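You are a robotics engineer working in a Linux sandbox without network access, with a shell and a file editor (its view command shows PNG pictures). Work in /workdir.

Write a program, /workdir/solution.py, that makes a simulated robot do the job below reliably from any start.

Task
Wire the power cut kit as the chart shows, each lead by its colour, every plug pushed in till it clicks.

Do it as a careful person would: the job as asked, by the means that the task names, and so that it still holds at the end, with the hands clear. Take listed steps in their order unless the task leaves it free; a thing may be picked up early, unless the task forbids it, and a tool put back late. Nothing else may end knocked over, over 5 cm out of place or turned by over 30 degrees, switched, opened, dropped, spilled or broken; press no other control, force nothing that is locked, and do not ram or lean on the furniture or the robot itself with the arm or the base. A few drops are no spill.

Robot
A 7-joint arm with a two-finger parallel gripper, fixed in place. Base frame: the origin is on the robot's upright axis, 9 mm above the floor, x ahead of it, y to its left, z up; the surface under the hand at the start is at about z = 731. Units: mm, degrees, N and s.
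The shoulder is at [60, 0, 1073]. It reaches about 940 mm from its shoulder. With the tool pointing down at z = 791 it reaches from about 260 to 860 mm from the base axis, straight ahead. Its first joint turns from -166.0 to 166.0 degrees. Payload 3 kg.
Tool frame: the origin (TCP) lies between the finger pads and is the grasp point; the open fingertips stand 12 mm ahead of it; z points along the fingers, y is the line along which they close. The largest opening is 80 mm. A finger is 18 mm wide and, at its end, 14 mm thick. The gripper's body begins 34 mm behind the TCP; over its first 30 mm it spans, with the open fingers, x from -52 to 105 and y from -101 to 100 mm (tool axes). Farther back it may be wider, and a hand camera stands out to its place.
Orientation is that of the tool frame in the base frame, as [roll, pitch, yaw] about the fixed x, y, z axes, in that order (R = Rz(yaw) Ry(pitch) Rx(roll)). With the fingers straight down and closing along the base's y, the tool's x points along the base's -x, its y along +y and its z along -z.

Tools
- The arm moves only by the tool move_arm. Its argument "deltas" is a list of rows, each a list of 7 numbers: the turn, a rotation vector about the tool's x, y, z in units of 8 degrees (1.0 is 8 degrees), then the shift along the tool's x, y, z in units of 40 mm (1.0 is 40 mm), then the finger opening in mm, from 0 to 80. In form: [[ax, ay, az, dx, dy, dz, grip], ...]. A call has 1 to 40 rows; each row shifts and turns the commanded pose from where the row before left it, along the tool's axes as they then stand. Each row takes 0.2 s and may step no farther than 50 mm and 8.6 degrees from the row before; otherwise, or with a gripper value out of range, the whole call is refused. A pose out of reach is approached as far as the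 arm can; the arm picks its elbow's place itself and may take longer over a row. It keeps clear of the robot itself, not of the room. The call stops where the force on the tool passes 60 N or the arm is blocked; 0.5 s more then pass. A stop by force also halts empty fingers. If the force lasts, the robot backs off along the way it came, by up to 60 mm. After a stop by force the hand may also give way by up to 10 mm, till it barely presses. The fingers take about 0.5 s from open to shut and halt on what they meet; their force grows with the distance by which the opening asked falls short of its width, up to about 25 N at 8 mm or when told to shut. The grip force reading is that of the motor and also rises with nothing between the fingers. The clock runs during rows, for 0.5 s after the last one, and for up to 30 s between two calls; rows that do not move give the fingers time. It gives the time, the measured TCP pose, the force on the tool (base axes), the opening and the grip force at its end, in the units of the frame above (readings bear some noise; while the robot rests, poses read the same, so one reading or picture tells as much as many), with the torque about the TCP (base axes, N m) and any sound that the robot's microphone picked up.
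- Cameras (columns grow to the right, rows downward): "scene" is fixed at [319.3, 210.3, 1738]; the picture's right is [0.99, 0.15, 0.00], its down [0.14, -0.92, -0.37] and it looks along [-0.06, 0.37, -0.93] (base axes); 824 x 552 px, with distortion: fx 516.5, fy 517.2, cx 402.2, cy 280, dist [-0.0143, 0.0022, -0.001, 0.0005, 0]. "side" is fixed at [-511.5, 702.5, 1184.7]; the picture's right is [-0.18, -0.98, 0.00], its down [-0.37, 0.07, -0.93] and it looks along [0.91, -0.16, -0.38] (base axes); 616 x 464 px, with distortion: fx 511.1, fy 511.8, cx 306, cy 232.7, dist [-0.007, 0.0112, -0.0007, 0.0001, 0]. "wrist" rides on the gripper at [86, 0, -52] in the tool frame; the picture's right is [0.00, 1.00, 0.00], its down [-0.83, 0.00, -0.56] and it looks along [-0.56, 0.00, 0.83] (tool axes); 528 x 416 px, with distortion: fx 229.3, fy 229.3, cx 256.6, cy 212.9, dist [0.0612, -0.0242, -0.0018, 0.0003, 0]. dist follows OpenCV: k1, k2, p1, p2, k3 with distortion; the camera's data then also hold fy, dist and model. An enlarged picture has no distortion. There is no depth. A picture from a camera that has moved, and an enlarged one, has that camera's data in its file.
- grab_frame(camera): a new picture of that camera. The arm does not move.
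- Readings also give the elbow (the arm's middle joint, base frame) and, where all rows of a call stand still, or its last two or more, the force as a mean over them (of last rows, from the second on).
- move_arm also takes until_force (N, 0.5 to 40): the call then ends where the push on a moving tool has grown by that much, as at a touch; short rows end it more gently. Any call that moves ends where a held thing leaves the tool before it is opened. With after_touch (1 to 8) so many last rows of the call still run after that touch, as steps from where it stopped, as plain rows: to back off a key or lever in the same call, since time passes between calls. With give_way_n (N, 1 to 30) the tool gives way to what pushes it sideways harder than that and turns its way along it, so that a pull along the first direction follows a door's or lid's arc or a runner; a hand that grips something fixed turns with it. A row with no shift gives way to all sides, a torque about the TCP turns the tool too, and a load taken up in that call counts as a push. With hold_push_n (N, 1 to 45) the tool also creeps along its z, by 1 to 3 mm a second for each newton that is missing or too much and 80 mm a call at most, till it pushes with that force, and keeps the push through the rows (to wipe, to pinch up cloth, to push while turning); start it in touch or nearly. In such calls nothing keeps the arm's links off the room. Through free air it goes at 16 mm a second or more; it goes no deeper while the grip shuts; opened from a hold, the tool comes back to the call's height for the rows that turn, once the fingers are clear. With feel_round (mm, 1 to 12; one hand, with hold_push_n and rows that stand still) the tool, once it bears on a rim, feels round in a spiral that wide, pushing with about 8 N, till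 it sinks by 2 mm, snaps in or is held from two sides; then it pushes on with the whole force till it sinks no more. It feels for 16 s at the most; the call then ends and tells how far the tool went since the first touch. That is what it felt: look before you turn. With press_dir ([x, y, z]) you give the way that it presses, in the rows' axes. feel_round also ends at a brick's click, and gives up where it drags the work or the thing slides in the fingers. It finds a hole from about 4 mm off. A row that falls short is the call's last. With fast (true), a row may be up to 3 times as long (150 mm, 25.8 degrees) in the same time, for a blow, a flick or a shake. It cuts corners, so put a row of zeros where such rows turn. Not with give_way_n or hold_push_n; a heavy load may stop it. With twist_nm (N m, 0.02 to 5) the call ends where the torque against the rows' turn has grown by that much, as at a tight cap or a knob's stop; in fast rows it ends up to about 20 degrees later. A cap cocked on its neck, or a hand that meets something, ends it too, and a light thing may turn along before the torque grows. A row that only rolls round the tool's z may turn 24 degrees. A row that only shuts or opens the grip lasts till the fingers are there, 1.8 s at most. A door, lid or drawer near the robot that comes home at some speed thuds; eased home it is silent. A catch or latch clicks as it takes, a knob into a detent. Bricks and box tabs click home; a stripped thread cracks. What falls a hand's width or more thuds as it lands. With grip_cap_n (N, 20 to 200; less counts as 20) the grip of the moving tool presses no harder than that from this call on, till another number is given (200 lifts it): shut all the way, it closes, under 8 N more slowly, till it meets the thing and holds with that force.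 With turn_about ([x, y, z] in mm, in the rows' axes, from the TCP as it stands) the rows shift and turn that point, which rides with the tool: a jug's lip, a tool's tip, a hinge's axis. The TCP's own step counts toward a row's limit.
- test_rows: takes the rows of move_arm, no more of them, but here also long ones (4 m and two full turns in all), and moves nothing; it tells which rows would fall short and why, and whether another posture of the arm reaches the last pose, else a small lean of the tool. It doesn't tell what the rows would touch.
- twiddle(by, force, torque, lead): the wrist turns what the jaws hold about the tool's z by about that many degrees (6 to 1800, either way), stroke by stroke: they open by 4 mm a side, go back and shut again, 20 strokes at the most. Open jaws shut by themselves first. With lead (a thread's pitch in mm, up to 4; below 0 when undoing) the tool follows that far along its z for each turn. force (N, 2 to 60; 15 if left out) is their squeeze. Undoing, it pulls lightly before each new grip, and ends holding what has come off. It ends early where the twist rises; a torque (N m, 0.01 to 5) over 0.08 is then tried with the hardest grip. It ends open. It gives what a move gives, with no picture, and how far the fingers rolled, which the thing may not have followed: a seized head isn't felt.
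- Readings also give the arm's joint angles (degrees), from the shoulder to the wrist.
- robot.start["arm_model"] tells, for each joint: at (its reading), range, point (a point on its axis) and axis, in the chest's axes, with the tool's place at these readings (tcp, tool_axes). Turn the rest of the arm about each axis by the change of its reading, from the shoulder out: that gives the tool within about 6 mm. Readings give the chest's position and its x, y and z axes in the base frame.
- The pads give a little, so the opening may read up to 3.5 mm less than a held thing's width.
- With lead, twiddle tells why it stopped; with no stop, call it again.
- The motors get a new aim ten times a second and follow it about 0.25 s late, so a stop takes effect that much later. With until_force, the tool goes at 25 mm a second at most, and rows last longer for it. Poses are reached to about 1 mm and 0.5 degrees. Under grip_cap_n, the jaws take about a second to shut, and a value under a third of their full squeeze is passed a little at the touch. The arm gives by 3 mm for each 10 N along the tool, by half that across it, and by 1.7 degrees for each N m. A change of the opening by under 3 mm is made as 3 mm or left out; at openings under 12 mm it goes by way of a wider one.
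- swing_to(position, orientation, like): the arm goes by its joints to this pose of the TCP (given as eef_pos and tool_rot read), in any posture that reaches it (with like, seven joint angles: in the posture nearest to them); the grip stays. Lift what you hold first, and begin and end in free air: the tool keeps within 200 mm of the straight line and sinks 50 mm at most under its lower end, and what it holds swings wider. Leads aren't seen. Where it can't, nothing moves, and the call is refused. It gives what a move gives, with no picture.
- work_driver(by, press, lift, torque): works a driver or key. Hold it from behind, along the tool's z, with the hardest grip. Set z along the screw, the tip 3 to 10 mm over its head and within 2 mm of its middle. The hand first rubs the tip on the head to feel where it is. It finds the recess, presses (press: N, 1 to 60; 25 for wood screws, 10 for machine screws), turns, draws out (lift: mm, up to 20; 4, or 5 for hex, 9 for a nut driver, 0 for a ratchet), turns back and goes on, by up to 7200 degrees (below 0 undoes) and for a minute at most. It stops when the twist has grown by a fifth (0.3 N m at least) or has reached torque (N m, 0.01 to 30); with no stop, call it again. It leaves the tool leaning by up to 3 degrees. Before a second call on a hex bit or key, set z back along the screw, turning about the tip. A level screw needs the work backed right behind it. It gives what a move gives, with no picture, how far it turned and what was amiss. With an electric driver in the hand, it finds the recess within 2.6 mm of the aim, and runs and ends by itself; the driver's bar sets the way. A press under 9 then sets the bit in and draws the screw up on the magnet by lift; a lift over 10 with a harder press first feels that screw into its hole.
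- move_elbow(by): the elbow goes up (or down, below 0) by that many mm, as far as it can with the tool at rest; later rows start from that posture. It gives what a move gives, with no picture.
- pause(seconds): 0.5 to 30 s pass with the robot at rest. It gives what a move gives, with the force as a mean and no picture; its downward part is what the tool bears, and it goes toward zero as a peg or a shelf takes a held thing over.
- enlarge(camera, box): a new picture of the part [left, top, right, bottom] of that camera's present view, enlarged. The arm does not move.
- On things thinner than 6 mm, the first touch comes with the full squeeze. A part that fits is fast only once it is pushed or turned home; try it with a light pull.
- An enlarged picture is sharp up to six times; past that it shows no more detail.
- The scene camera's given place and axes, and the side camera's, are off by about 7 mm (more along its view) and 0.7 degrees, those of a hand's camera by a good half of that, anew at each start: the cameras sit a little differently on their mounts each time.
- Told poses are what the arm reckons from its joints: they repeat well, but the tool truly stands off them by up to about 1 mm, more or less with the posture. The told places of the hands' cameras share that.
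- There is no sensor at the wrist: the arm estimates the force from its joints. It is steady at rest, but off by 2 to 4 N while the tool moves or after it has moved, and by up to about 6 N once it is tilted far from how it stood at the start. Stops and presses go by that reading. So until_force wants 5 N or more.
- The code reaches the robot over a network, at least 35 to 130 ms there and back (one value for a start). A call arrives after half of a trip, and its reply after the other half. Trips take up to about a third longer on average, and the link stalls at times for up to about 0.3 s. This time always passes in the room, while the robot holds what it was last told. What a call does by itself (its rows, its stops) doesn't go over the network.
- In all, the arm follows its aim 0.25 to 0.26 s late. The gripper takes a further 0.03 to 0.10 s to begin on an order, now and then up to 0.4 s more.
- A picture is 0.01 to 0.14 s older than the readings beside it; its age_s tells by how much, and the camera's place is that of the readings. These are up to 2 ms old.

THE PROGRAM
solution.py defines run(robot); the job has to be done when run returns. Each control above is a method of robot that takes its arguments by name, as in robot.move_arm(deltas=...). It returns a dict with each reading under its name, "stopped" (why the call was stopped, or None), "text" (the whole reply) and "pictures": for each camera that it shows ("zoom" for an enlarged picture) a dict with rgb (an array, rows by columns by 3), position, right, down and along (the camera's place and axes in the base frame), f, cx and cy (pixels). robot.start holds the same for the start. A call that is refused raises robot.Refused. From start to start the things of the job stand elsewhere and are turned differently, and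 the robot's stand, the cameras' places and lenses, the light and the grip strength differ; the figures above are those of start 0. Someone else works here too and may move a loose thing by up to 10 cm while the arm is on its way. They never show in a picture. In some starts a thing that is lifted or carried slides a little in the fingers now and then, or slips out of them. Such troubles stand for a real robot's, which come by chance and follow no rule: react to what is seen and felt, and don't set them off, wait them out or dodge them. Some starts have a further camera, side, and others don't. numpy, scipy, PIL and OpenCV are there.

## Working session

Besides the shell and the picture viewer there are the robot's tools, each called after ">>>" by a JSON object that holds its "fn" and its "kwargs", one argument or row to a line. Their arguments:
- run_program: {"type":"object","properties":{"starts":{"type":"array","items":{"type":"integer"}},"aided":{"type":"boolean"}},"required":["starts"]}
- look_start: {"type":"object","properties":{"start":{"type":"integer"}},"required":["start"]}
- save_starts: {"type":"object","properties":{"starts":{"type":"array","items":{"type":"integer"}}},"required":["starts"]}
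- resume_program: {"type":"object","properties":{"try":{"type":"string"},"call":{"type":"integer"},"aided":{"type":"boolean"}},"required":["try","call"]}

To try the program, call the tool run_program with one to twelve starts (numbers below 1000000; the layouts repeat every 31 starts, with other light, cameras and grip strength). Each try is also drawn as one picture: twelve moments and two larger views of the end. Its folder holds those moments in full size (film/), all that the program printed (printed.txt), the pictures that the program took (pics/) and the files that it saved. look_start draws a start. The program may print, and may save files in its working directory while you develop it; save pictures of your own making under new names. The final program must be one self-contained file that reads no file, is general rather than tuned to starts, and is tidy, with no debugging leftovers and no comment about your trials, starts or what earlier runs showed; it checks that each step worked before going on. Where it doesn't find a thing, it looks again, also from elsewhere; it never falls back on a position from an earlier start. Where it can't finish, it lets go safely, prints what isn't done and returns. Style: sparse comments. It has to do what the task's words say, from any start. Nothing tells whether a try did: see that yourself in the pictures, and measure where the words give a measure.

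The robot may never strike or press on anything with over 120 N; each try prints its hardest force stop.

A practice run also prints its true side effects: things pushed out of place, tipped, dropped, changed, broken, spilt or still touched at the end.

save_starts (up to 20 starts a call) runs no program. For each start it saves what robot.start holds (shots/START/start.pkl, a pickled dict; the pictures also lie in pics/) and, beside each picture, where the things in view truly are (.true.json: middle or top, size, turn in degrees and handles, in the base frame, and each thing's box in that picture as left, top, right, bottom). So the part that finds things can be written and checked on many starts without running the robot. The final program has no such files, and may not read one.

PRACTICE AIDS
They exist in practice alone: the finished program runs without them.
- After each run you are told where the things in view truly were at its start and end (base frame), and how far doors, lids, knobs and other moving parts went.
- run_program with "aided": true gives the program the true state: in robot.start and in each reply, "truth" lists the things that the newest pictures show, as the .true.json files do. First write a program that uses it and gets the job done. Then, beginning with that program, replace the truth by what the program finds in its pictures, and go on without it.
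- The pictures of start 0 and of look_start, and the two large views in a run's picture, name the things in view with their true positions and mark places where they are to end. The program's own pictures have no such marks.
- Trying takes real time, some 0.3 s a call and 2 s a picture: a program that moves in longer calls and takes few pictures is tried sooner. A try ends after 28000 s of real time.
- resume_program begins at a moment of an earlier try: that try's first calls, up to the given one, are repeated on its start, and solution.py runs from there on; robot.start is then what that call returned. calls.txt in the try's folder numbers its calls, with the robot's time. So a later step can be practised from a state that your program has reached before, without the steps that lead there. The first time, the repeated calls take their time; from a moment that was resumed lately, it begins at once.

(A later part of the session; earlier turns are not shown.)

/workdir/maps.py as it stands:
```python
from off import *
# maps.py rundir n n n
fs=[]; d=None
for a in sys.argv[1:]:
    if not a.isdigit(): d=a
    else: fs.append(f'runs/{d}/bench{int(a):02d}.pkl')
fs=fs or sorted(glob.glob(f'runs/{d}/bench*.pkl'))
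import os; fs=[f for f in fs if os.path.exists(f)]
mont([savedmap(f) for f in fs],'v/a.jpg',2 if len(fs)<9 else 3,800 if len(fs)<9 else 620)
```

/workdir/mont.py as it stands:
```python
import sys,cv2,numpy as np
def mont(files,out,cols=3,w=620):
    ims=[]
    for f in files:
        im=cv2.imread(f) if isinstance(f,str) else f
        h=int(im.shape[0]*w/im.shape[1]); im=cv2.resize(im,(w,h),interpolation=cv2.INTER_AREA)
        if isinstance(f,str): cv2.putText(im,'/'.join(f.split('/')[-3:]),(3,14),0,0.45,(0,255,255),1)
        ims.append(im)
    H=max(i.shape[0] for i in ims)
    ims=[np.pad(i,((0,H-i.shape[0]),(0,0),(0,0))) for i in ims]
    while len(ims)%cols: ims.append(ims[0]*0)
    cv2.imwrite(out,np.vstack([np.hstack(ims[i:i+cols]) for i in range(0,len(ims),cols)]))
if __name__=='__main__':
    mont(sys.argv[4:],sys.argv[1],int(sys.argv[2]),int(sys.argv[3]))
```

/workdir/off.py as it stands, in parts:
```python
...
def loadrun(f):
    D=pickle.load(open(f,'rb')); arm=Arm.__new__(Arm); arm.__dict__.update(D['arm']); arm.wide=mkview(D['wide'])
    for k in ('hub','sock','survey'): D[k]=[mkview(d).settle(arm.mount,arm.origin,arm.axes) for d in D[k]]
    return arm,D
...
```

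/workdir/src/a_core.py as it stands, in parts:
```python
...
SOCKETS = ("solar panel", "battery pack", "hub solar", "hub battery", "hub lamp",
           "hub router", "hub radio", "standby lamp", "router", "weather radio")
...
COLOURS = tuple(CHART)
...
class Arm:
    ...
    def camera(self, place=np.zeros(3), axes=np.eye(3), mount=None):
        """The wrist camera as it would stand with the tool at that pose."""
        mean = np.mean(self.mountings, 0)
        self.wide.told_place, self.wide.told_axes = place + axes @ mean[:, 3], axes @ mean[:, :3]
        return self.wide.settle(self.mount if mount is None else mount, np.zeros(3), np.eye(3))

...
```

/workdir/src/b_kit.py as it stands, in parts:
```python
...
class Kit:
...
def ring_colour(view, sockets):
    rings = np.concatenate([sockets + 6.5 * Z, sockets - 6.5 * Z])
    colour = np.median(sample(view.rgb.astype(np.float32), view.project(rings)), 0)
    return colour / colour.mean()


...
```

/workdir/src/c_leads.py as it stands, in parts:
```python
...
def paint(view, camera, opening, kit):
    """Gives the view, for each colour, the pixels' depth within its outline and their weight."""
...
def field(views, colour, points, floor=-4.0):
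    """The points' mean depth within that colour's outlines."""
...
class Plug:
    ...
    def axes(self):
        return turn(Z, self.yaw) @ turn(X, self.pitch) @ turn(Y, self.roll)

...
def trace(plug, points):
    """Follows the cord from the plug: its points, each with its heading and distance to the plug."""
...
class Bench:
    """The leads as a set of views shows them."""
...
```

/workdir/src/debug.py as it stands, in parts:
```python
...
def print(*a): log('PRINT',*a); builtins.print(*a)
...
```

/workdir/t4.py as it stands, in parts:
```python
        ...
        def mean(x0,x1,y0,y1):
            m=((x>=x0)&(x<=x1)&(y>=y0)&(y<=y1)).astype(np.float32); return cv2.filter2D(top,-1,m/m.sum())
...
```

View /workdir/v/a.jpg

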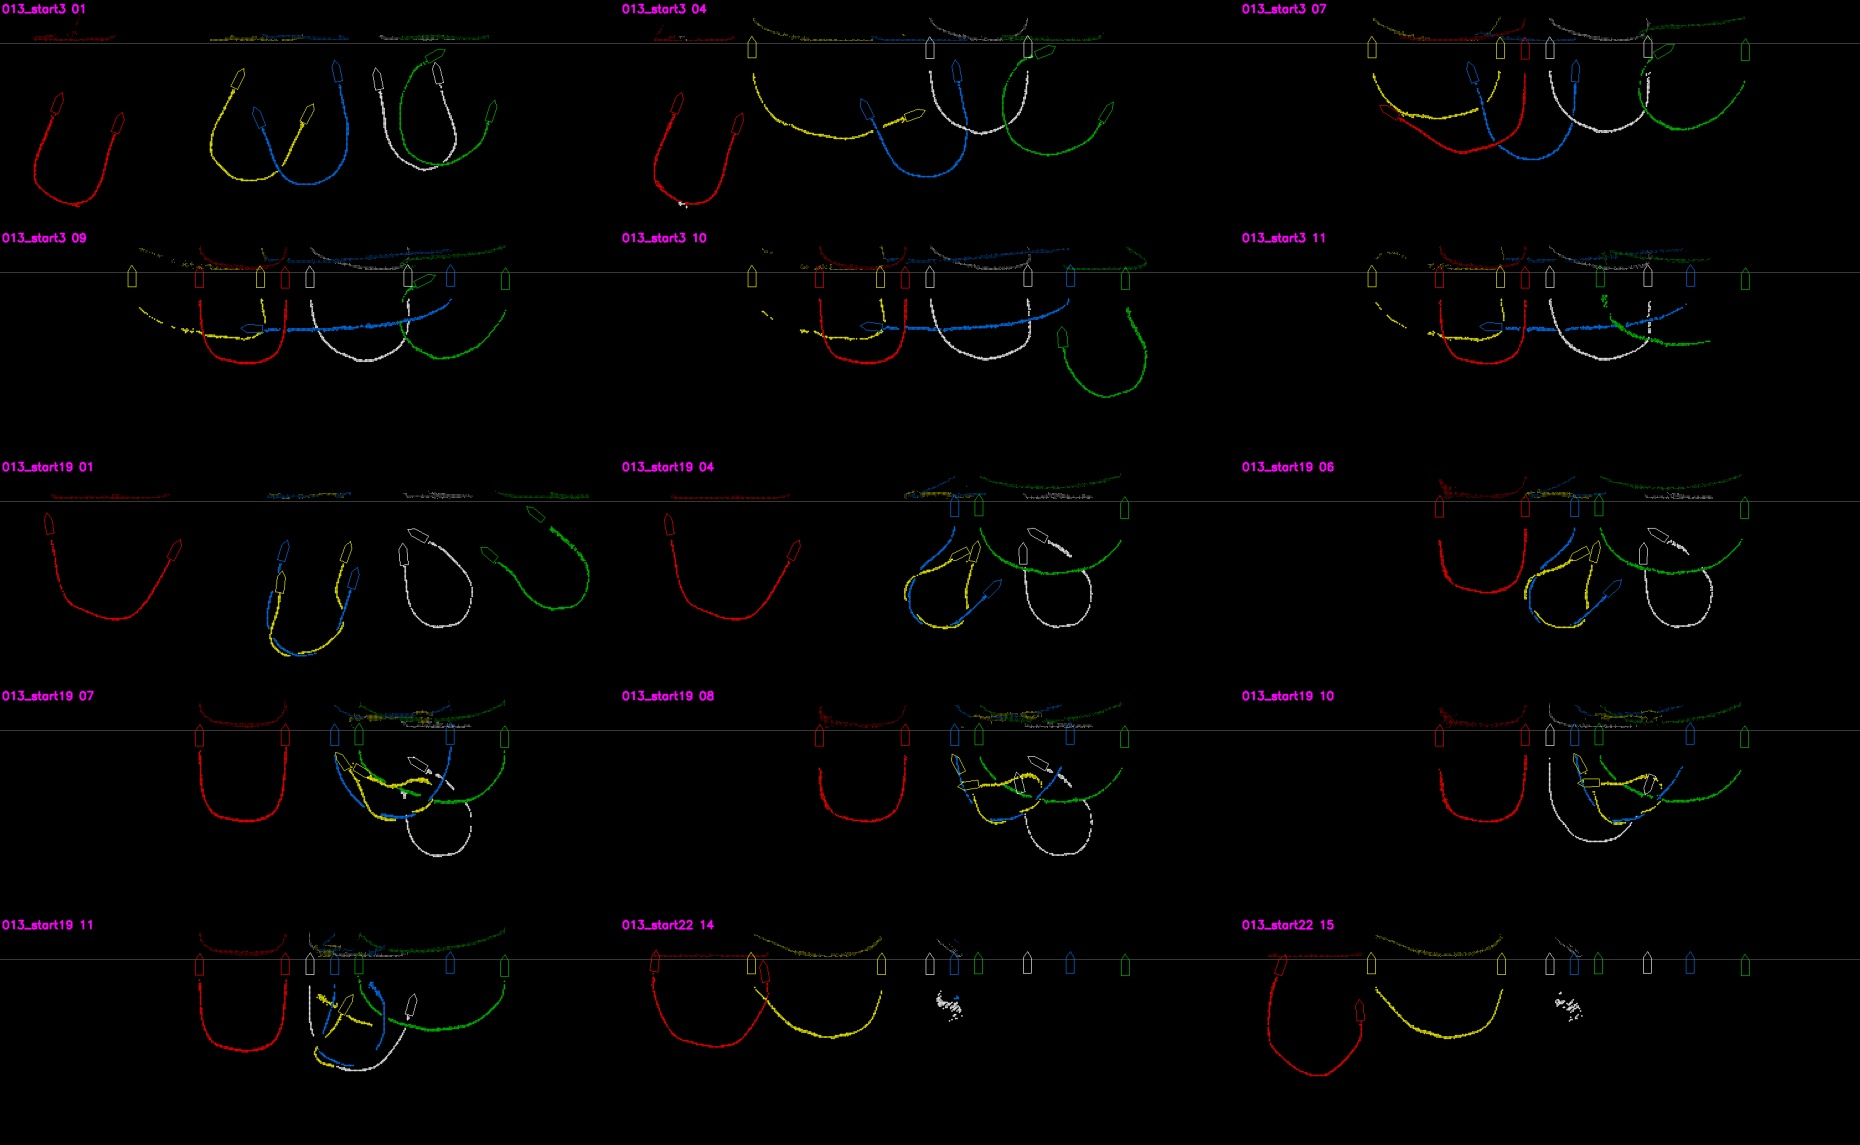

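```bash
cd /workdir && cat > t11.py <<'EOF'
from off import *
import itertools
ims=[]
for s in sys.argv[1:]:
    arm,D=loadrun(f'v/cal_{s}.pkl')
    kit=Kit(dict(zip(SOCKETS,D['sockets'])),ring_colour(D['sock'][5],D['sockets'][3:7]))
    b=Bench([paint(v,arm.camera(),80,kit) for v in D['survey']],kit,set()); out=[]
    for A,B in itertools.combinations(COLOURS,2):
        a,c=b.cords[A],b.cords[B]
        m=cKDTree(a[:,:2]).sparse_distance_matrix(cKDTree(c[:,:2]),11,output_type='ndarray')
        if len(m)<3: continue
        dz=a[m['i'],2]-c[m['j'],2]
        # crossings of traces
        def line(col):
            L=[]
            for p in b.loose.values():
                if p.colour==col:
                    t=np.array([p.place+20*p.axes[:,1]]+[q for q,_,_ in trace(p,b.cords[col])]); L.append(np.linspace(t[:-1],t[1:],12).reshape(-1,3))
            return np.concatenate(L)
        la,lb=line(A),line(B); d,j=cKDTree(lb[:,:2]).query(la[:,:2]); k=d<2
        P=(la[k]+lb[j[k]])/2; P[:,2]=np.maximum(la[k,2],lb[j[k],2])
        v=field(b.views,A,P)-field(b.views,B,P)
        out.append('%s-%s n%d dz%.1f | k%d v%.1f;  '%(A[0],B[0],len(m),dz.mean(),k.sum(),v.mean() if k.any() else 0))
    print(s,*out)
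    if s=='19': mont([cv2.resize(v.rgb[60:280,:,::-1],None,fx=2,fy=2,interpolation=cv2.INTER_CUBIC) for v in b.views[3:5]],'v/a.jpg',1,1056)
EOF
python3 t11.py 0 1 3 4 6 9 13 14 17 19 22 29
```

```text
0 w-b n1250 dz-0.7 | k5 v-5.2;  
1 w-b n305 dz3.5 | k17 v5.7;  
3 y-b n208 dz-4.0 | k8 v-5.2;   w-g n484 dz-3.6 | k7 v-5.3;  
4 y-r n261 dz3.1 | k12 v5.6;   w-b n206 dz-3.3 | k8 v-5.2;  
6 y-b n302 dz-3.7 | k8 v-4.6;  
9 w-b n237 dz3.5 | k12 v5.7;  
13 w-b n104 dz3.8 | k5 v5.3;  
14 y-w n496 dz-0.0 | k0 v0.0;   y-b n477 dz3.5 | k16 v5.2;   w-b n509 dz0.5 | k0 v0.0;   w-g n449 dz-0.7 | k11 v-5.1;  
17 y-r n419 dz-3.5 | k0 v0.0;   w-g n1681 dz1.1 | k13 v5.8;  
19 y-b n2247 dz0.1 | k28 v1.0;  
22 y-b n130 dz2.1 | k13 v5.2;   w-b n247 dz4.3 | k14 v5.4;   w-g n57 dz9.6 | k0 v0.0;  
29 y-b n188 dz3.5 | k11 v5.2;   w-g n383 dz3.5 | k17 v5.6;  
```

View /workdir/v/a.jpg

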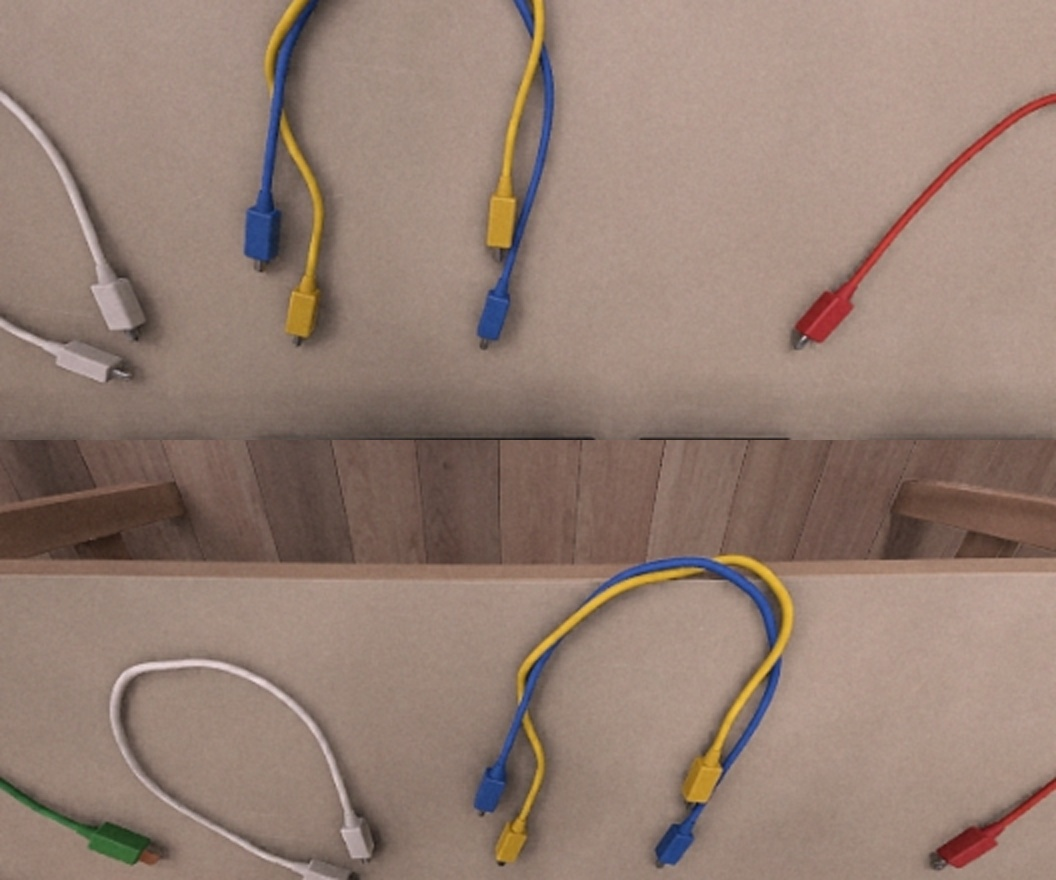

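```bash
cd /workdir && python3 maps.py 013_start22 16 013_start1 1 3 5 6 8 10 12 14 16 18 20 ; grep -E "CHOSE|PRINT|test" runs/013_start1/log.txt | sed -E 's/ +/ /g; s/roll.*\| grip/|/' | cut -c1-170 | uniq; tail -4 runs/013_start22/log.txt | cut -c1-250;  grep -B12 -A3 "has moved" runs/013_start29/log.txt | grep -E "CHOSE|PRINT"; grep -E "CHOSE.*yellow" runs/013_start29/log.txt
```

```text
CHOSE hub lamp white [ 61.6 -107.6 5.8] yaw -32 pitch 0 | [ 55.3 -117.8 15.4] yaw -32 tilt 29 o 25 cost 0 
CHOSE standby lamp white [ 158.9 -126.3 5.8] yaw -31 pitch 0 | [ 152.8 -136.6 15.4] yaw -31 tilt 29 o 25 cost 0 
CHOSE hub solar yellow [ -82.9 -139.6 5.8] yaw 41 pitch 0 | [ -75. -148.6 15.4] yaw 41 tilt 29 o 25 cost 0 
CHOSE solar panel yellow [-193.5 -105.6 5.8] yaw 24 pitch 0 | [-188.6 -116.6 15.4] yaw 24 tilt 29 o 25 cost 0 
CHOSE router blue [ 74.4 -61.4 5.8] yaw 22 pitch 0 | [ 78.9 -72.6 15.4] yaw 22 tilt 29 o 25 cost 0 
PRINT the plug did not go into the router socket
CHOSE hub battery red [-322. -165.8 5.8] yaw 13 pitch 0 | [-319.3 -177.5 15.4] yaw 13 tilt 29 o 25 cost 0 
CHOSE battery pack red [-291.5 -114.8 5.8] yaw 70 pitch 0 | [-280.2 -118.9 15.4] yaw 70 tilt 29 o 18 cost 30 
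CHOSE router blue [ 87. -88.1 5.8] yaw 5 pitch 0 | [ 88. -100. 15.4] yaw 5 tilt 29 o 25 cost 0 
PRINT the plug did not go into the router socket
CHOSE hub router blue [ 37.8 -63.5 5.8] yaw -19 pitch 0 | [ 33.9 -74.8 15.4] yaw -19 tilt 29 o 21 cost 8 
PRINT the plug did not go into the hub router socket
CHOSE hub radio green [346.7 -55.7 5.8] yaw -4 pitch 0 | [345.9 -67.7 15.4] yaw -4 tilt 29 o 28 cost 0 
CHOSE hub router blue [ -10.4 -148.9 5.8] yaw 2 pitch 0 | [ -10.1 -160.9 15.4] yaw 2 tilt 29 o 25 cost 0 
CHOSE router blue [ 79.3 -91.6 5.8] yaw 23 pitch 0 | [ 89.8 -118.6 13.3] yaw 18 tilt 0 o 13 cost 45 CORD REST [198.6 -95. 14. ] -5
CHOSE router blue [200. -65.3 5.8] yaw -8 pitch 0 | [200. -65.3 16.8] yaw -8 tilt 0 o 26 cost 0 REST [200. -66. 17.] -0
CHOSE router blue [199.3 -66. 5.8] yaw -8 pitch 0 | [197.5 -77.9 15.4] yaw -8 tilt 29 o 25 cost 0 
PRINT the plug did not go into the router socket
CHOSE weather radio green [334.3 -31.1 5.8] yaw -55 pitch 0 | [303.3 -53.1 14. ] yaw -15 tilt 15 o 25 cost 48 CORD REST [ 297.9 -128.5 14. ] 0
PRINT the green lead is not between the fingers
CHOSE router blue [198.4 -63.5 5.8] yaw -13 pitch 0 | [198.4 -63.5 16.8] yaw -13 tilt 0 o 26 cost 0 REST [198.4 -66. 17. ] 0
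CHOSE router blue [197.9 -66.1 5.8] yaw -6 pitch 0 | [194.2 -97.5 14.8] yaw -10 tilt 15 o 13 cost 27 CORD REST [197.5 -97.6 14. ] -4
CHOSE router blue [198.3 -64.9 5.8] yaw -6 pitch 0 | [197. -76.8 15.4] yaw -6 tilt 29 o 25 cost 0 
PRINT the plug did not go into the router socket
CHOSE weather radio green [334.3 -26.2 5.8] yaw -52 pitch 0 | [304.7 -51. 14. ] yaw -12 tilt 15 o 25 cost 48 CORD REST [ 298.9 -129. 14. ] 1
CHOSE weather radio green [ 323.3 -111.6 7.7] yaw -57 pitch -10 | [ 313.4 -118.1 18.3] yaw -57 tilt 24 o 25 cost 50 
PRINT the plug did not go into the weather radio socket
PRINT Not plugged in: ['router', 'weather radio']
BENCH 16 4 views 1 loose 9 seated
choose
PRINT no loose plug can be taken
PRINT Not plugged in: ['battery pack']
CHOSE hub solar yellow [ 251.6 -254.1    5.8] yaw -81 pitch 0 roll 2 w 12.5 mis 0.46 | grip [ 239.7 -256.    15.4] yaw -81 tilt 29 o 25 cost 0  
PRINT the yellow plug has moved
CHOSE solar panel yellow [-105.8 -147.6    5.8] yaw -6 pitch 0 roll -7 w 12.5 mis 0.51 | grip [-107.  -159.5   15.4] yaw -6 tilt 29 o 25 cost 0  
CHOSE hub solar yellow [ 251.6 -254.1    5.8] yaw -81 pitch 0 roll 2 w 12.5 mis 0.46 | grip [ 239.7 -256.    15.4] yaw -81 tilt 29 o 25 cost 0  
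CHOSE hub solar yellow [ -14.3 -111.8    5.8] yaw -69 pitch 0 roll 1 w 12.5 mis 0.48 | grip [ -78.8 -139.    14. ] yaw -34 tilt 15 o 25 cost 76 CORD REST [-109.3 -136.2   14. ] -5
CHOSE hub solar yellow [ 208.4 -269.3    5.8] yaw -77 pitch 0 roll 3 w 12.5 mis 0.60 | grip [ 196.7 -272.1   15.4] yaw -77 tilt 29 o 25 cost 2  
CHOSE hub solar yellow [-102.1  -95.1    5.8] yaw -33 pitch 0 roll -1 w 12.5 mis 0.36 | grip [-102.9  -97.4   17.9] yaw -18 tilt 12 o 31 cost 15  REST [-102.1  -92.4   18.2] 0
CHOSE hub solar yellow [-102.9  -81.9    5.8] yaw -30 pitch 0 roll -3 w 12.6 mis 0.38 | grip [-108.9  -92.3   15.4] yaw -30 tilt 29 o 25 cost 0  
```

View /workdir/v/a.jpg

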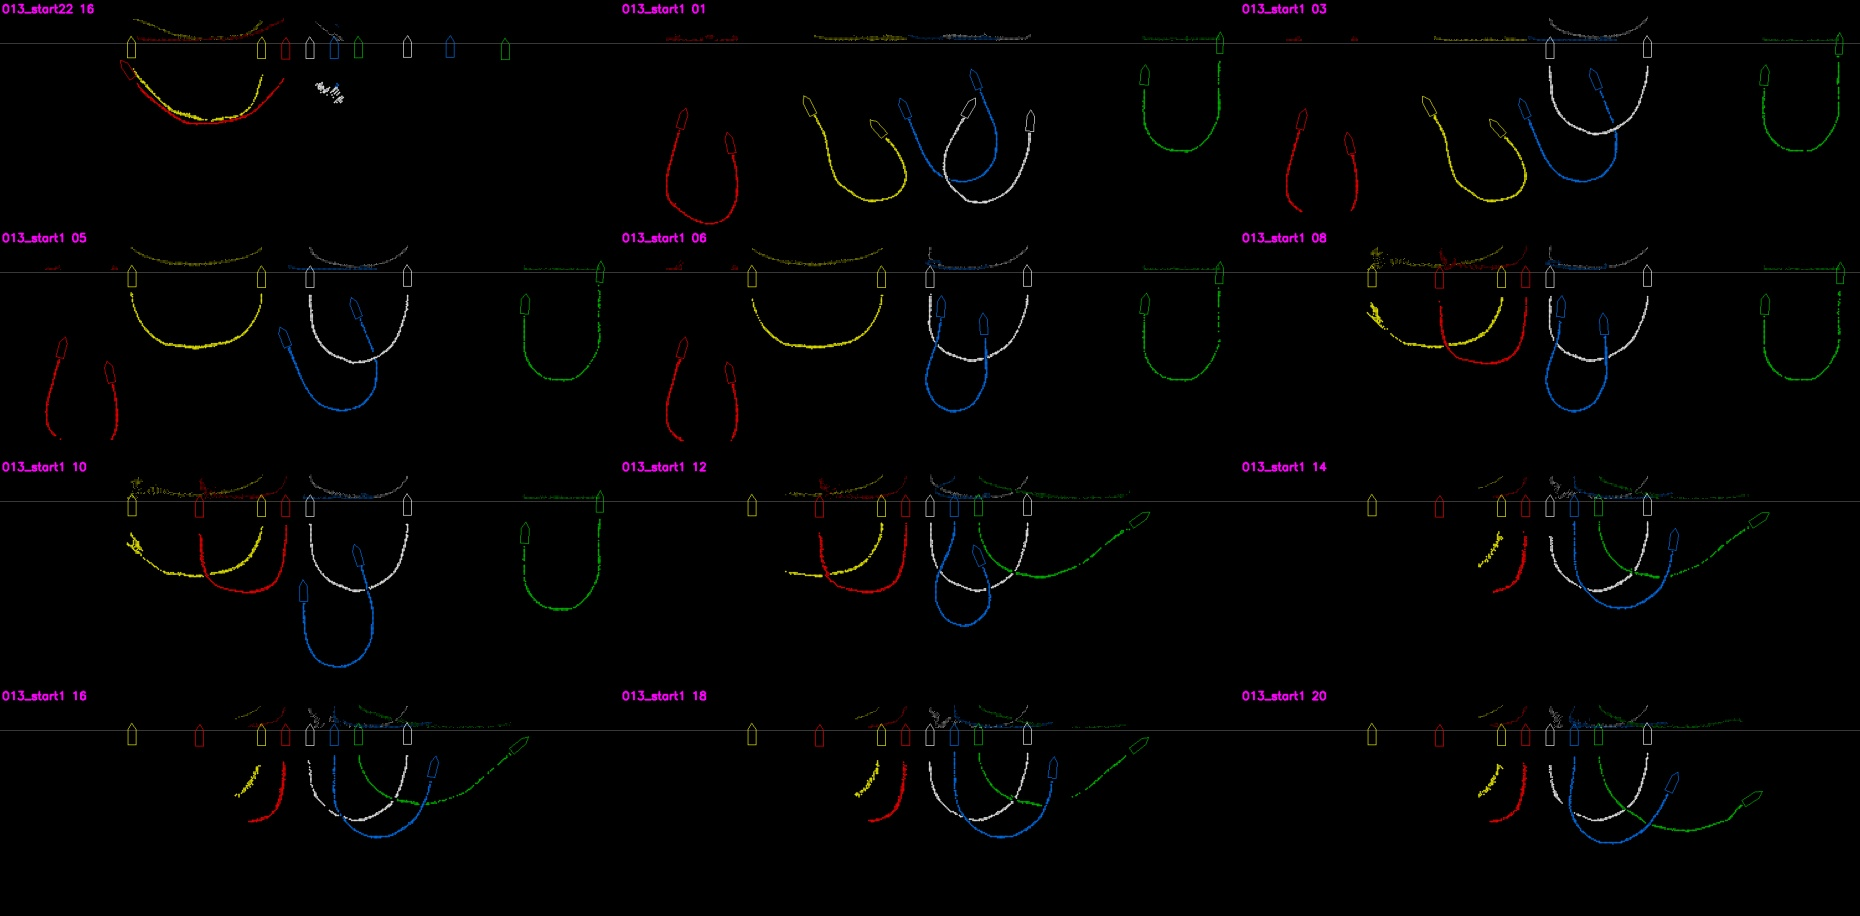

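```bash
cd /workdir && ls && wc -l src/* && cat build.sh && cat src/a_core.py
```

```text
__pycache__
base.py
build.sh
cam.py
exp_head.py
geo.py
maps.py
mkexp.py
mont.py
off.py
pics
pushes.py
runs
shots
solution.py
src
start0
t1.py
t10.py
t11.py
t2.py
t3.py
t4.py
t5.py
t6.py
t7.py
t8.py
t9.py
v
  243 src/a_core.py
  219 src/b_kit.py
  209 src/c_leads.py
   19 src/collect.py
  172 src/d_plan.py
   73 src/debug.py
  211 src/e_job.py
 1146 total
#!/bin/sh
cd /workdir; cat src/[a-z]_*.py "$@" > solution.py; python3 -m py_compile solution.py
"""Wires the power cut kit: five leads, each from its hub socket to its device.

Places are given in the kit's frame: the origin is on the table under the hub's middle
socket, x runs to the right along the devices' fronts, y into them and z up.
"""
from collections import Counter
from dataclasses import dataclass, replace
from functools import cached_property

import cv2
import numpy as np
from scipy import ndimage
from scipy.optimize import least_squares
from scipy.spatial import cKDTree
from scipy.spatial.transform import Rotation

X, Y, Z = np.eye(3)

SOCKETS = ("solar panel", "battery pack", "hub solar", "hub battery", "hub lamp",
           "hub router", "hub radio", "standby lamp", "router", "weather radio")
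# Each lead's left and right socket.
CHART = {
    "yellow": ("solar panel", "hub solar"),
    "red": ("battery pack", "hub battery"),
    "white": ("hub lamp", "standby lamp"),
    "blue": ("hub router", "router"),
    "green": ("hub radio", "weather radio"),
}
COLOURS = tuple(CHART)

ROUGH_TABLE = 740.0
SOCKET_HEIGHT = 39.0
HUB_PITCH = 42.0
PAD_CORNER = np.array([8.8, 8.8, -5.0])
TABLE_EDGE = -215.0
PLUG_SIZE = (12.6, 25.0, 11.5)
TILT = 29.0
FINGER_DROP = 13.9
YAW_RANGE = (-110, 200)
HOVER = 85.0
GUARD = 9
SNAG = 14
MOST_STEPS = 20
SHORTEST_CORD = 305.0
WIDE_PLUG = 14.2


class Trouble(Exception):
    """A step did not work."""


def unit(v):
    v = np.asarray(v, float)
    return v / np.maximum(np.linalg.norm(v, axis=-1, keepdims=True), 1e-9)


def norm(v):
    return np.linalg.norm(v, axis=-1)


def turn(axis, degrees):
    return Rotation.from_rotvec(np.radians(degrees) * np.asarray(axis, float)).as_matrix()


def wrap(degrees, period=360):
    return (degrees + period / 2) % period - period / 2


def heading(v):
    return float(np.degrees(np.arctan2(-v[0], v[1])))


def hand(yaw=0.0, tilt=0.0, roll=0.0):
    """Tool axes facing y with the camera behind, the fingertips tilted forward."""
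    return turn(Z, yaw) @ turn(Y, roll) @ turn(X, tilt) @ np.c_[-Y, -X, -Z]


def lattice(*steps):
    return np.stack(np.meshgrid(*steps, indexing="ij"), -1).reshape(-1, len(steps))


def meet(place, rays, axis, level):
    """Where rays from that place meet the plane on which that coordinate equals level."""
    return place + rays * ((level - place[axis]) / (rays[..., axis, None] + 1e-9))


def sample(image, uv, outside=0.0):
    uv = np.asarray(uv, np.float32)
    flat = uv.reshape(-1, 2)
    padded = np.pad(flat, ((0, 512 - len(flat) % 512), (0, 0))).reshape(-1, 512, 2)
    got = cv2.remap(image, padded, None, cv2.INTER_LINEAR, borderValue=(outside,) * 4)
    return got.reshape(-1, *image.shape[2:])[:len(flat)].reshape(uv.shape[:-1] + image.shape[2:])


class View:
    """A picture and the place it was taken from."""

    def __init__(self, picture):
        self.rgb = picture["rgb"]
        self.told_place = np.array(picture["position"], float)
        axes = np.c_[picture["right"], picture["down"], picture["along"]]
        self.told_axes = Rotation.from_matrix(axes).as_matrix()
        self.place, self.axes = self.told_place, self.told_axes
        self.focal = np.array([picture["f"], picture.get("fy", picture["f"])], float)
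        self.centre = np.array([picture["cx"], picture["cy"]], float)
        self.dist = np.array(picture.get("dist", np.zeros(5)), float)

    def settle(self, mount, origin, axes):
        """Corrects the pose by the mount's error and puts it into the given frame."""
        self.place = (self.told_place + self.told_axes @ mount[:3] - origin) @ axes
        self.axes = axes.T @ self.told_axes @ turn(mount[3:], 1)
        return self

    def project(self, points):
        q = (np.asarray(points) - self.place) @ self.axes
        depth = np.maximum(q[..., 2], 1.0)
        x, y = q[..., 0] / depth, q[..., 1] / depth
        k1, k2, p1, p2, k3 = self.dist
        r2 = np.minimum(x * x + y * y, 2.4)
        gain = 1 + r2 * (k1 + r2 * (k2 + r2 * k3))
        u = x * gain + 2 * p1 * x * y + p2 * (r2 + 2 * x * x)
        v = y * gain + 2 * p2 * x * y + p1 * (r2 + 2 * y * y)
        return np.stack([u, v], -1) * self.focal + self.centre

    def rays(self, uv):
        uv = np.asarray(uv, float)
        plain = ((uv - self.centre) / self.focal).reshape(-1, 1, 2)
        q = cv2.undistortPoints(plain, np.eye(3), self.dist).reshape(uv.shape)
        return unit(q @ self.axes[:, :2].T + self.axes[:, 2])

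    def hit(self, uv, axis, level):
        return meet(self.place, self.rays(uv), axis, level)

    def shows(self, uv, margin=0):
        return np.all((uv >= margin) & (uv <= np.array(self.rgb.shape[1::-1]) - 1 - margin), -1)


class Arm:
    """The robot, driven in a frame of choice."""

    def __init__(self, robot):
        self.robot = robot
        self.origin, self.axes = np.zeros(3), np.eye(3)
        self.mount = np.zeros(6)
        self.grip = 80.0
        self.reading = robot.start
        self.aim = self.pose
        self.wide = View(robot.start["pictures"]["wrist"])
        self.mountings = []
        self.note_mounting(self.wide)

    def note_mounting(self, view):
        axes = self.axes @ self.pose[1]
        self.mountings.append(np.c_[axes.T @ view.told_axes,
                                    (view.told_place - self.reading["eef_pos"]) @ axes])

    def camera(self, place=np.zeros(3), axes=np.eye(3), mount=None):
        """The wrist camera as it would stand with the tool at that pose."""
        mean = np.mean(self.mountings, 0)
        self.wide.told_place, self.wide.told_axes = place + axes @ mean[:, 3], axes @ mean[:, :3]
        return self.wide.settle(self.mount if mount is None else mount, np.zeros(3), np.eye(3))

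    def reframe(self, origin, axes):
        self.aim = (self.aim[0] - origin) @ axes, axes.T @ self.aim[1]
        self.origin, self.axes = self.origin + self.axes @ origin, self.axes @ axes

    @property
    def pose(self):
        axes = Rotation.from_euler("xyz", self.reading["tool_rot"], degrees=True).as_matrix()
        return (np.array(self.reading["eef_pos"]) - self.origin) @ self.axes, self.axes.T @ axes

    @property
    def force(self):
        return np.array(self.reading["force"]) @ self.axes

    @property
    def opening(self):
        return self.reading["opening"]

    def heard(self, *sounds):
        lines = [s for s in self.reading["text"].splitlines() if s.startswith("heard")]
        return any(sound in line for sound in sounds for line in lines)

    def rows(self, poses, step=40.0, swing=8.0):
        rows, (place, axes) = [], self.aim
        for goal, goal_axes in poses:
            spin = Rotation.from_matrix(axes.T @ goal_axes).as_rotvec(degrees=True)
            shift = np.asarray(goal, float) - place
            n = int(max(norm(shift) / step, norm(spin) / swing)) + 1
            for i in range(n):
                local = shift @ (axes @ turn(spin, i / n))
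                rows.append([float(v) for v in (*spin / n / 8, *local / n / 40, self.grip)])
            place, axes = place + shift, goal_axes
        return rows

    def move(self, *poses, step=40.0, swing=8.0, **options):
        """Goes through the poses in straight lines; False if the arm was stopped."""
        rows = self.rows(poses, step, swing)
        for i in range(0, len(rows), 40):
            self.reading = self.robot.move_arm(deltas=rows[i:i + 40], **options)
            if self.reading["stopped"]:
                self.aim = self.pose
                return False
        self.aim = np.asarray(poses[-1][0], float), poses[-1][1]
        if norm(self.force) < 6 and norm(self.aim[0] - self.pose[0]) > 3:
            self.aim = self.pose
        return True

    def shift(self, by, **options):
        return self.move((self.aim[0] + by, self.aim[1]), **options)

    def reaches(self, poses):
        return "every row is in reach" in self.robot.test_rows(deltas=self.rows(poses, 48)[:40])["text"]

    def settle(self, place, axes):
        """Goes to a pose in free air, and corrects what is left over."""
        for _ in range(3):
            self.aim = self.pose
            if norm(self.aim[0] - place) > 0.3:
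                self.move((place, axes), step=8)

    def ease(self):
        """Takes a push along y off."""
        for _ in range(4):
            if self.force[1] < -6:
                self.shift(0.2 * (self.force[1] + 2) * Y)

        self.grip = float(np.clip(opening, 0, 80))
        self.reading = self.robot.move_arm(deltas=[[0, 0, 0, 0, 0, 0, self.grip]])

    def look(self, at=None, zoom=1.0):
        """A wrist picture, whole or enlarged about a point."""
        if at is None:
            view = View(self.robot.grab_frame(camera="wrist")["pictures"]["wrist"])
            self.note_mounting(view)
        else:
            size = np.array(self.wide.rgb.shape[1::-1])
            half = size / zoom / 2
            middle = np.clip(self.camera(*self.pose).project(at), half, size - half)
            box = [int(v) for v in (*(middle - half), *(middle + half))]
            view = View(self.robot.enlarge(camera="wrist", box=box)["pictures"]["zoom"])
        return view.settle(self.mount, self.origin, self.axes)
```

```bash
cd /workdir && cat src/b_kit.py
```

```text
# ---------------------------------------------------------------- finding the sockets

def log_grey(view):
    return np.log(view.rgb.astype(np.float32).mean(2) + 12)


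def find_holes(view, radii=(1.3, 1.8, 2.5, 3.5, 5.0)):
    """Pixels and strengths of dark spots that are paler all round."""
    grey = log_grey(view)
    size = grey.shape[::-1]
    best = np.zeros_like(grey)
    for r in radii:
        soft = cv2.GaussianBlur(grey, (0, 0), 0.4 * r)
        for wide, high in ((2.1, 1.7), (2.7, 1.6)):
            ring = [cv2.warpAffine(soft, np.float32([[1, 0, wide * r * np.cos(a)],
                                                     [0, 1, high * r * np.sin(a)]]), size)
                    for a in np.arange(8) * np.pi / 4]
            best = np.maximum(best, np.min(ring, 0) - soft)
    v, u = np.nonzero((best == cv2.dilate(best, np.ones((7, 7)))) & (best > 0.12))
    order = np.argsort(-best[v, u])[:150]
    return np.c_[u, v][order].astype(float), best[v, u][order]


def find_hub(view, level):
    """The hub's five sockets from left to right, if they are at about that height."""
    uv, strength = find_holes(view)
    if len(uv) < 4:
        return None
    spots, grey = view.hit(uv, 2, level), log_grey(view)
    tree = cKDTree(spots)
    best, found = 0.0, None
    for i, j in tree.query_pairs(3.5 * HUB_PITCH):
        if np.cross(spots[j] - spots[i], spots[i] - view.place)[2] < 0:
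            i, j = j, i
        pitch = (spots[j] - spots[i]) / 3
        row = spots[i] + np.arange(5)[:, None] * pitch
        off, index = tree.query(row[:4])
        if norm(pitch) < 0.85 * HUB_PITCH or off.max() > 6:
            continue
        rings = sample(grey, view.project(row - 6 * Z))
        between = sample(grey, view.project(row[:4] + pitch / 2))
        score = strength[index].min()
        if rings.min() - np.median(between) > 0.25 and score > best:
            best, found = score, row
    return found


def hole_centre(view, near):
    """The pixel at the middle of the socket's hole near that point, or None."""
    grey = view.rgb.astype(np.float32).mean(2)
    steps = np.arange(-48, 49) / 4
    grid = near + steps[None, :, None] * X + steps[:, None, None] * Z
    uv = view.project(grid)
    if not view.shows(uv).all():
        return None
    patch = cv2.GaussianBlur(sample(grey, uv), (0, 0), 1.0)
    close = norm(grid - near) < 4.5
    seed = np.unravel_index(np.where(close, cv2.GaussianBlur(patch, (0, 0), 5), 999).argmin(), close.shape)
    dark, pale = patch[seed], np.percentile(patch[norm(grid - grid[seed]) < 8], 70)
    labels, _ = ndimage.label(patch < dark + 0.4 * (pale - dark))
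    hole = grid[labels == labels[seed]]
    width, _, height = np.ptp(hole, axis=0)
    if pale < 1.4 * dark + 5 or not (4 < width < 15.5 and 2.2 < height < 8.5):
        return None
    return view.project(hole.mean(0))


def triangulate(sightings):
    """The point that the (view, pixel) pairs look at."""
    across = [np.eye(3) - np.outer(view.rays(uv), view.rays(uv)) for view, uv in sightings]
    return np.linalg.solve(sum(across), sum(a @ view.place for a, (view, _) in zip(across, sightings)))


def row_frame(points):
    """Axes with x along the points, which are ordered from left to right."""
    along = np.linalg.svd((points - points.mean(0)) * [1, 1, 0])[2][0]
    along *= np.sign(along @ (points[-1] - points[0]))
    return np.c_[along, np.cross(Z, along), Z]


def pad_corners(grey, camera, opening):
    """Each open pad's rear outer corner, as (place on the tool, pixel)."""
    corners = (PAD_CORNER + Y * opening / 2) * [[1, -1, 1], [1, 1, 1]]

    def match(corner, pixels):
        score = 0
        for run in (12 * Z, -14 * X):
            line = camera.project(corner + np.linspace(0.2, 1, 10)[:, None] * run)
            out = unit((line[-1] - line[0])[::-1] * [1, -1])
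            out *= 1.2 * np.sign(out[0] * corner[1])
            edge = pixels[:, None] + line - camera.project(corner)
            step = sample(grey, edge + out) - sample(grey, edge - out)
            score = score + np.sqrt(np.maximum(step, 0)).sum(1)
        return score

    across, fine = np.arange(-10, 10.1, 0.4), np.arange(-2.5, 2.51, 0.05)
    shifts = lattice(across, across, np.arange(-16, 16.1)) @ camera.axes.T
    shift = shifts[sum(match(c, camera.project(c + shifts)) for c in corners).argmax()]
    tries = [camera.project(c + shift) + lattice(fine, fine) for c in corners]
    return [(c, t[match(c, t).argmax()]) for c, t in zip(corners, tries)]


def adjust(arm, tracks, pads):
    """Solves for the wrist camera's mounting error and the tracked points together."""
    views = {id(view): view for track in tracks for view, _ in track}.values()

    def misfit(guess):
        mount, points = guess[:6], guess[6:].reshape(-1, 3)
        for view in views:
            view.settle(mount, arm.origin, arm.axes)
        camera = arm.camera(mount=mount)
        parts = [(view.project(p) - uv) / view.focal * norm(p - view.place) / 0.4
                 for p, track in zip(points, tracks) for view, uv in track]
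        parts += [(camera.project(p) - uv) / 0.5 for p, uv in pads] * 8
        return np.concatenate(parts + [mount[:3] / 4, mount[3:] / 0.4])

    start = np.r_[arm.mount, np.ravel([triangulate(track) for track in tracks])]
    solved = least_squares(misfit, start, loss="soft_l1", max_nfev=40)
    return solved.x[:6], solved.x[6:].reshape(-1, 3)


def locate_hub(arm):
    """Looks round for the hub and sets the arm's frame roughly on it."""
    scene = View(arm.robot.start["pictures"]["scene"])
    first = heading(scene.hit(scene.centre, 2, ROUGH_TABLE))
    level = ROUGH_TABLE + SOCKET_HEIGHT
    for offset in (0, -15, 15, -35, 35, 60, -60, -90):
        bearings = np.linspace(heading(arm.aim[0]), first + offset, 4)[1:]
        arm.move(*[(turn(Z, b) @ [0, 480, level + 210], hand(b, 5)) for b in bearings])
        row = find_hub(arm.look(), level)
        if row is None:
            row = find_hub(arm.look(turn(Z, bearings[-1]) @ [0, 760, level], 1.8), level)
        if row is None:
            continue
        axes, views, rows = row_frame(row), [], []
        for x in (-70, 70):
            arm.move((row[2] + axes @ [x, -160, 150], axes @ hand(0, 8)))
            views.append(arm.look())
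            rows.append(find_hub(views[-1], level))
        if all(r is not None for r in rows):
            row = np.array([triangulate([(v, v.project(r[i])) for v, r in zip(views, rows)])
                            for i in range(5)])
            arm.reframe(row.mean(0) - SOCKET_HEIGHT * Z, row_frame(row))
            return views
    raise Trouble("the hub was not found")


def socket_tracks(views):
    """Sightings of the holes along the devices' fronts, grouped by socket from left to right."""
    seen = []
    for view in views:
        uv, strength = find_holes(view)
        for spot in view.hit(uv[strength > 0.2], 1, 0.0) if (strength > 0.2).any() else ():
            slant = abs(spot[0] - view.place[0]) / abs(view.place[1])
            if abs(spot[2] - SOCKET_HEIGHT) < 9 and slant < 0.85:
                pixel = hole_centre(view, spot)
                if pixel is not None:
                    seen.append((view.hit(pixel, 1, 0.0)[0], view, pixel))
    seen.sort(key=lambda s: s[0])
    tracks, last = [], -np.inf
    for x, view, pixel in seen:
        if x - last > 14:
            tracks.append({})
        tracks[-1][id(view)], last = (view, pixel), x
    tracks = [list(t.values()) for t in tracks if len(t) > 1]
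    return [t for t in tracks if norm((triangulate(t) - SOCKET_HEIGHT * Z) / [np.inf, 20, 9]) < 1]


@dataclass
class Kit:
    sockets: dict
    white: np.ndarray

    @property
    def ends(self):
        return self.sockets[SOCKETS[0]][0] - 125, self.sockets[SOCKETS[-1]][0] + 100


def ring_colour(view, sockets):
    rings = np.concatenate([sockets + 6.5 * Z, sockets - 6.5 * Z])
    colour = np.median(sample(view.rgb.astype(np.float32), view.project(rings)), 0)
    return colour / colour.mean()


def measure_kit(arm):
    """Finds the ten sockets, calibrates the wrist camera on them and sets the arm's frame."""
    views = locate_hub(arm)
    rounds = ([(170, -110, 110), (290, -110, 110), (230, -150, 140), (60, -80, 100),
               (-60, -80, 100), (-180, -110, 110), (-280, -110, 110)],
              [(x, -120, 100) for x in range(-350, 400, 80)],
              [(x, -90, 90) for x in range(340, -350, -55)])
    for stands in rounds:
        for stand in stands:
            arm.move((stand, hand(0, 20)))
            views.append(arm.look())
        tracks = socket_tracks(views)
        if len(tracks) == len(SOCKETS):
            break
    if len(tracks) < len(SOCKETS):
        raise Trouble("not all sockets were found")
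    tracks = [tracks[i] for i in sorted(np.argsort([len(t) for t in tracks])[-len(SOCKETS):])]
    grey = np.mean([view.rgb.mean(2) for view in views], 0, dtype=np.float32)
    pads = pad_corners(grey, arm.camera(), 80)
    for _ in range(2):
        arm.mount, points = adjust(arm, tracks, pads)
        origin, axes = points[2:7].mean(0) - SOCKET_HEIGHT * Z, row_frame(points)
        arm.reframe(origin, axes)
        points = (points - origin) @ axes
        for view in views:
            view.settle(arm.mount, arm.origin, arm.axes)
        for track, point in zip(tracks, points):
            again = [(v, hole_centre(v, point)) for v in views if unit(point - v.place)[1] > 0.55]
            again = [(v, pixel) for v, pixel in again if pixel is not None]
            if len(again) > 1:
                track[:] = again
    nearest = min(views, key=lambda view: norm(view.place - points[5]))
    return Kit(dict(zip(SOCKETS, points)), ring_colour(nearest, points[3:7]))
```

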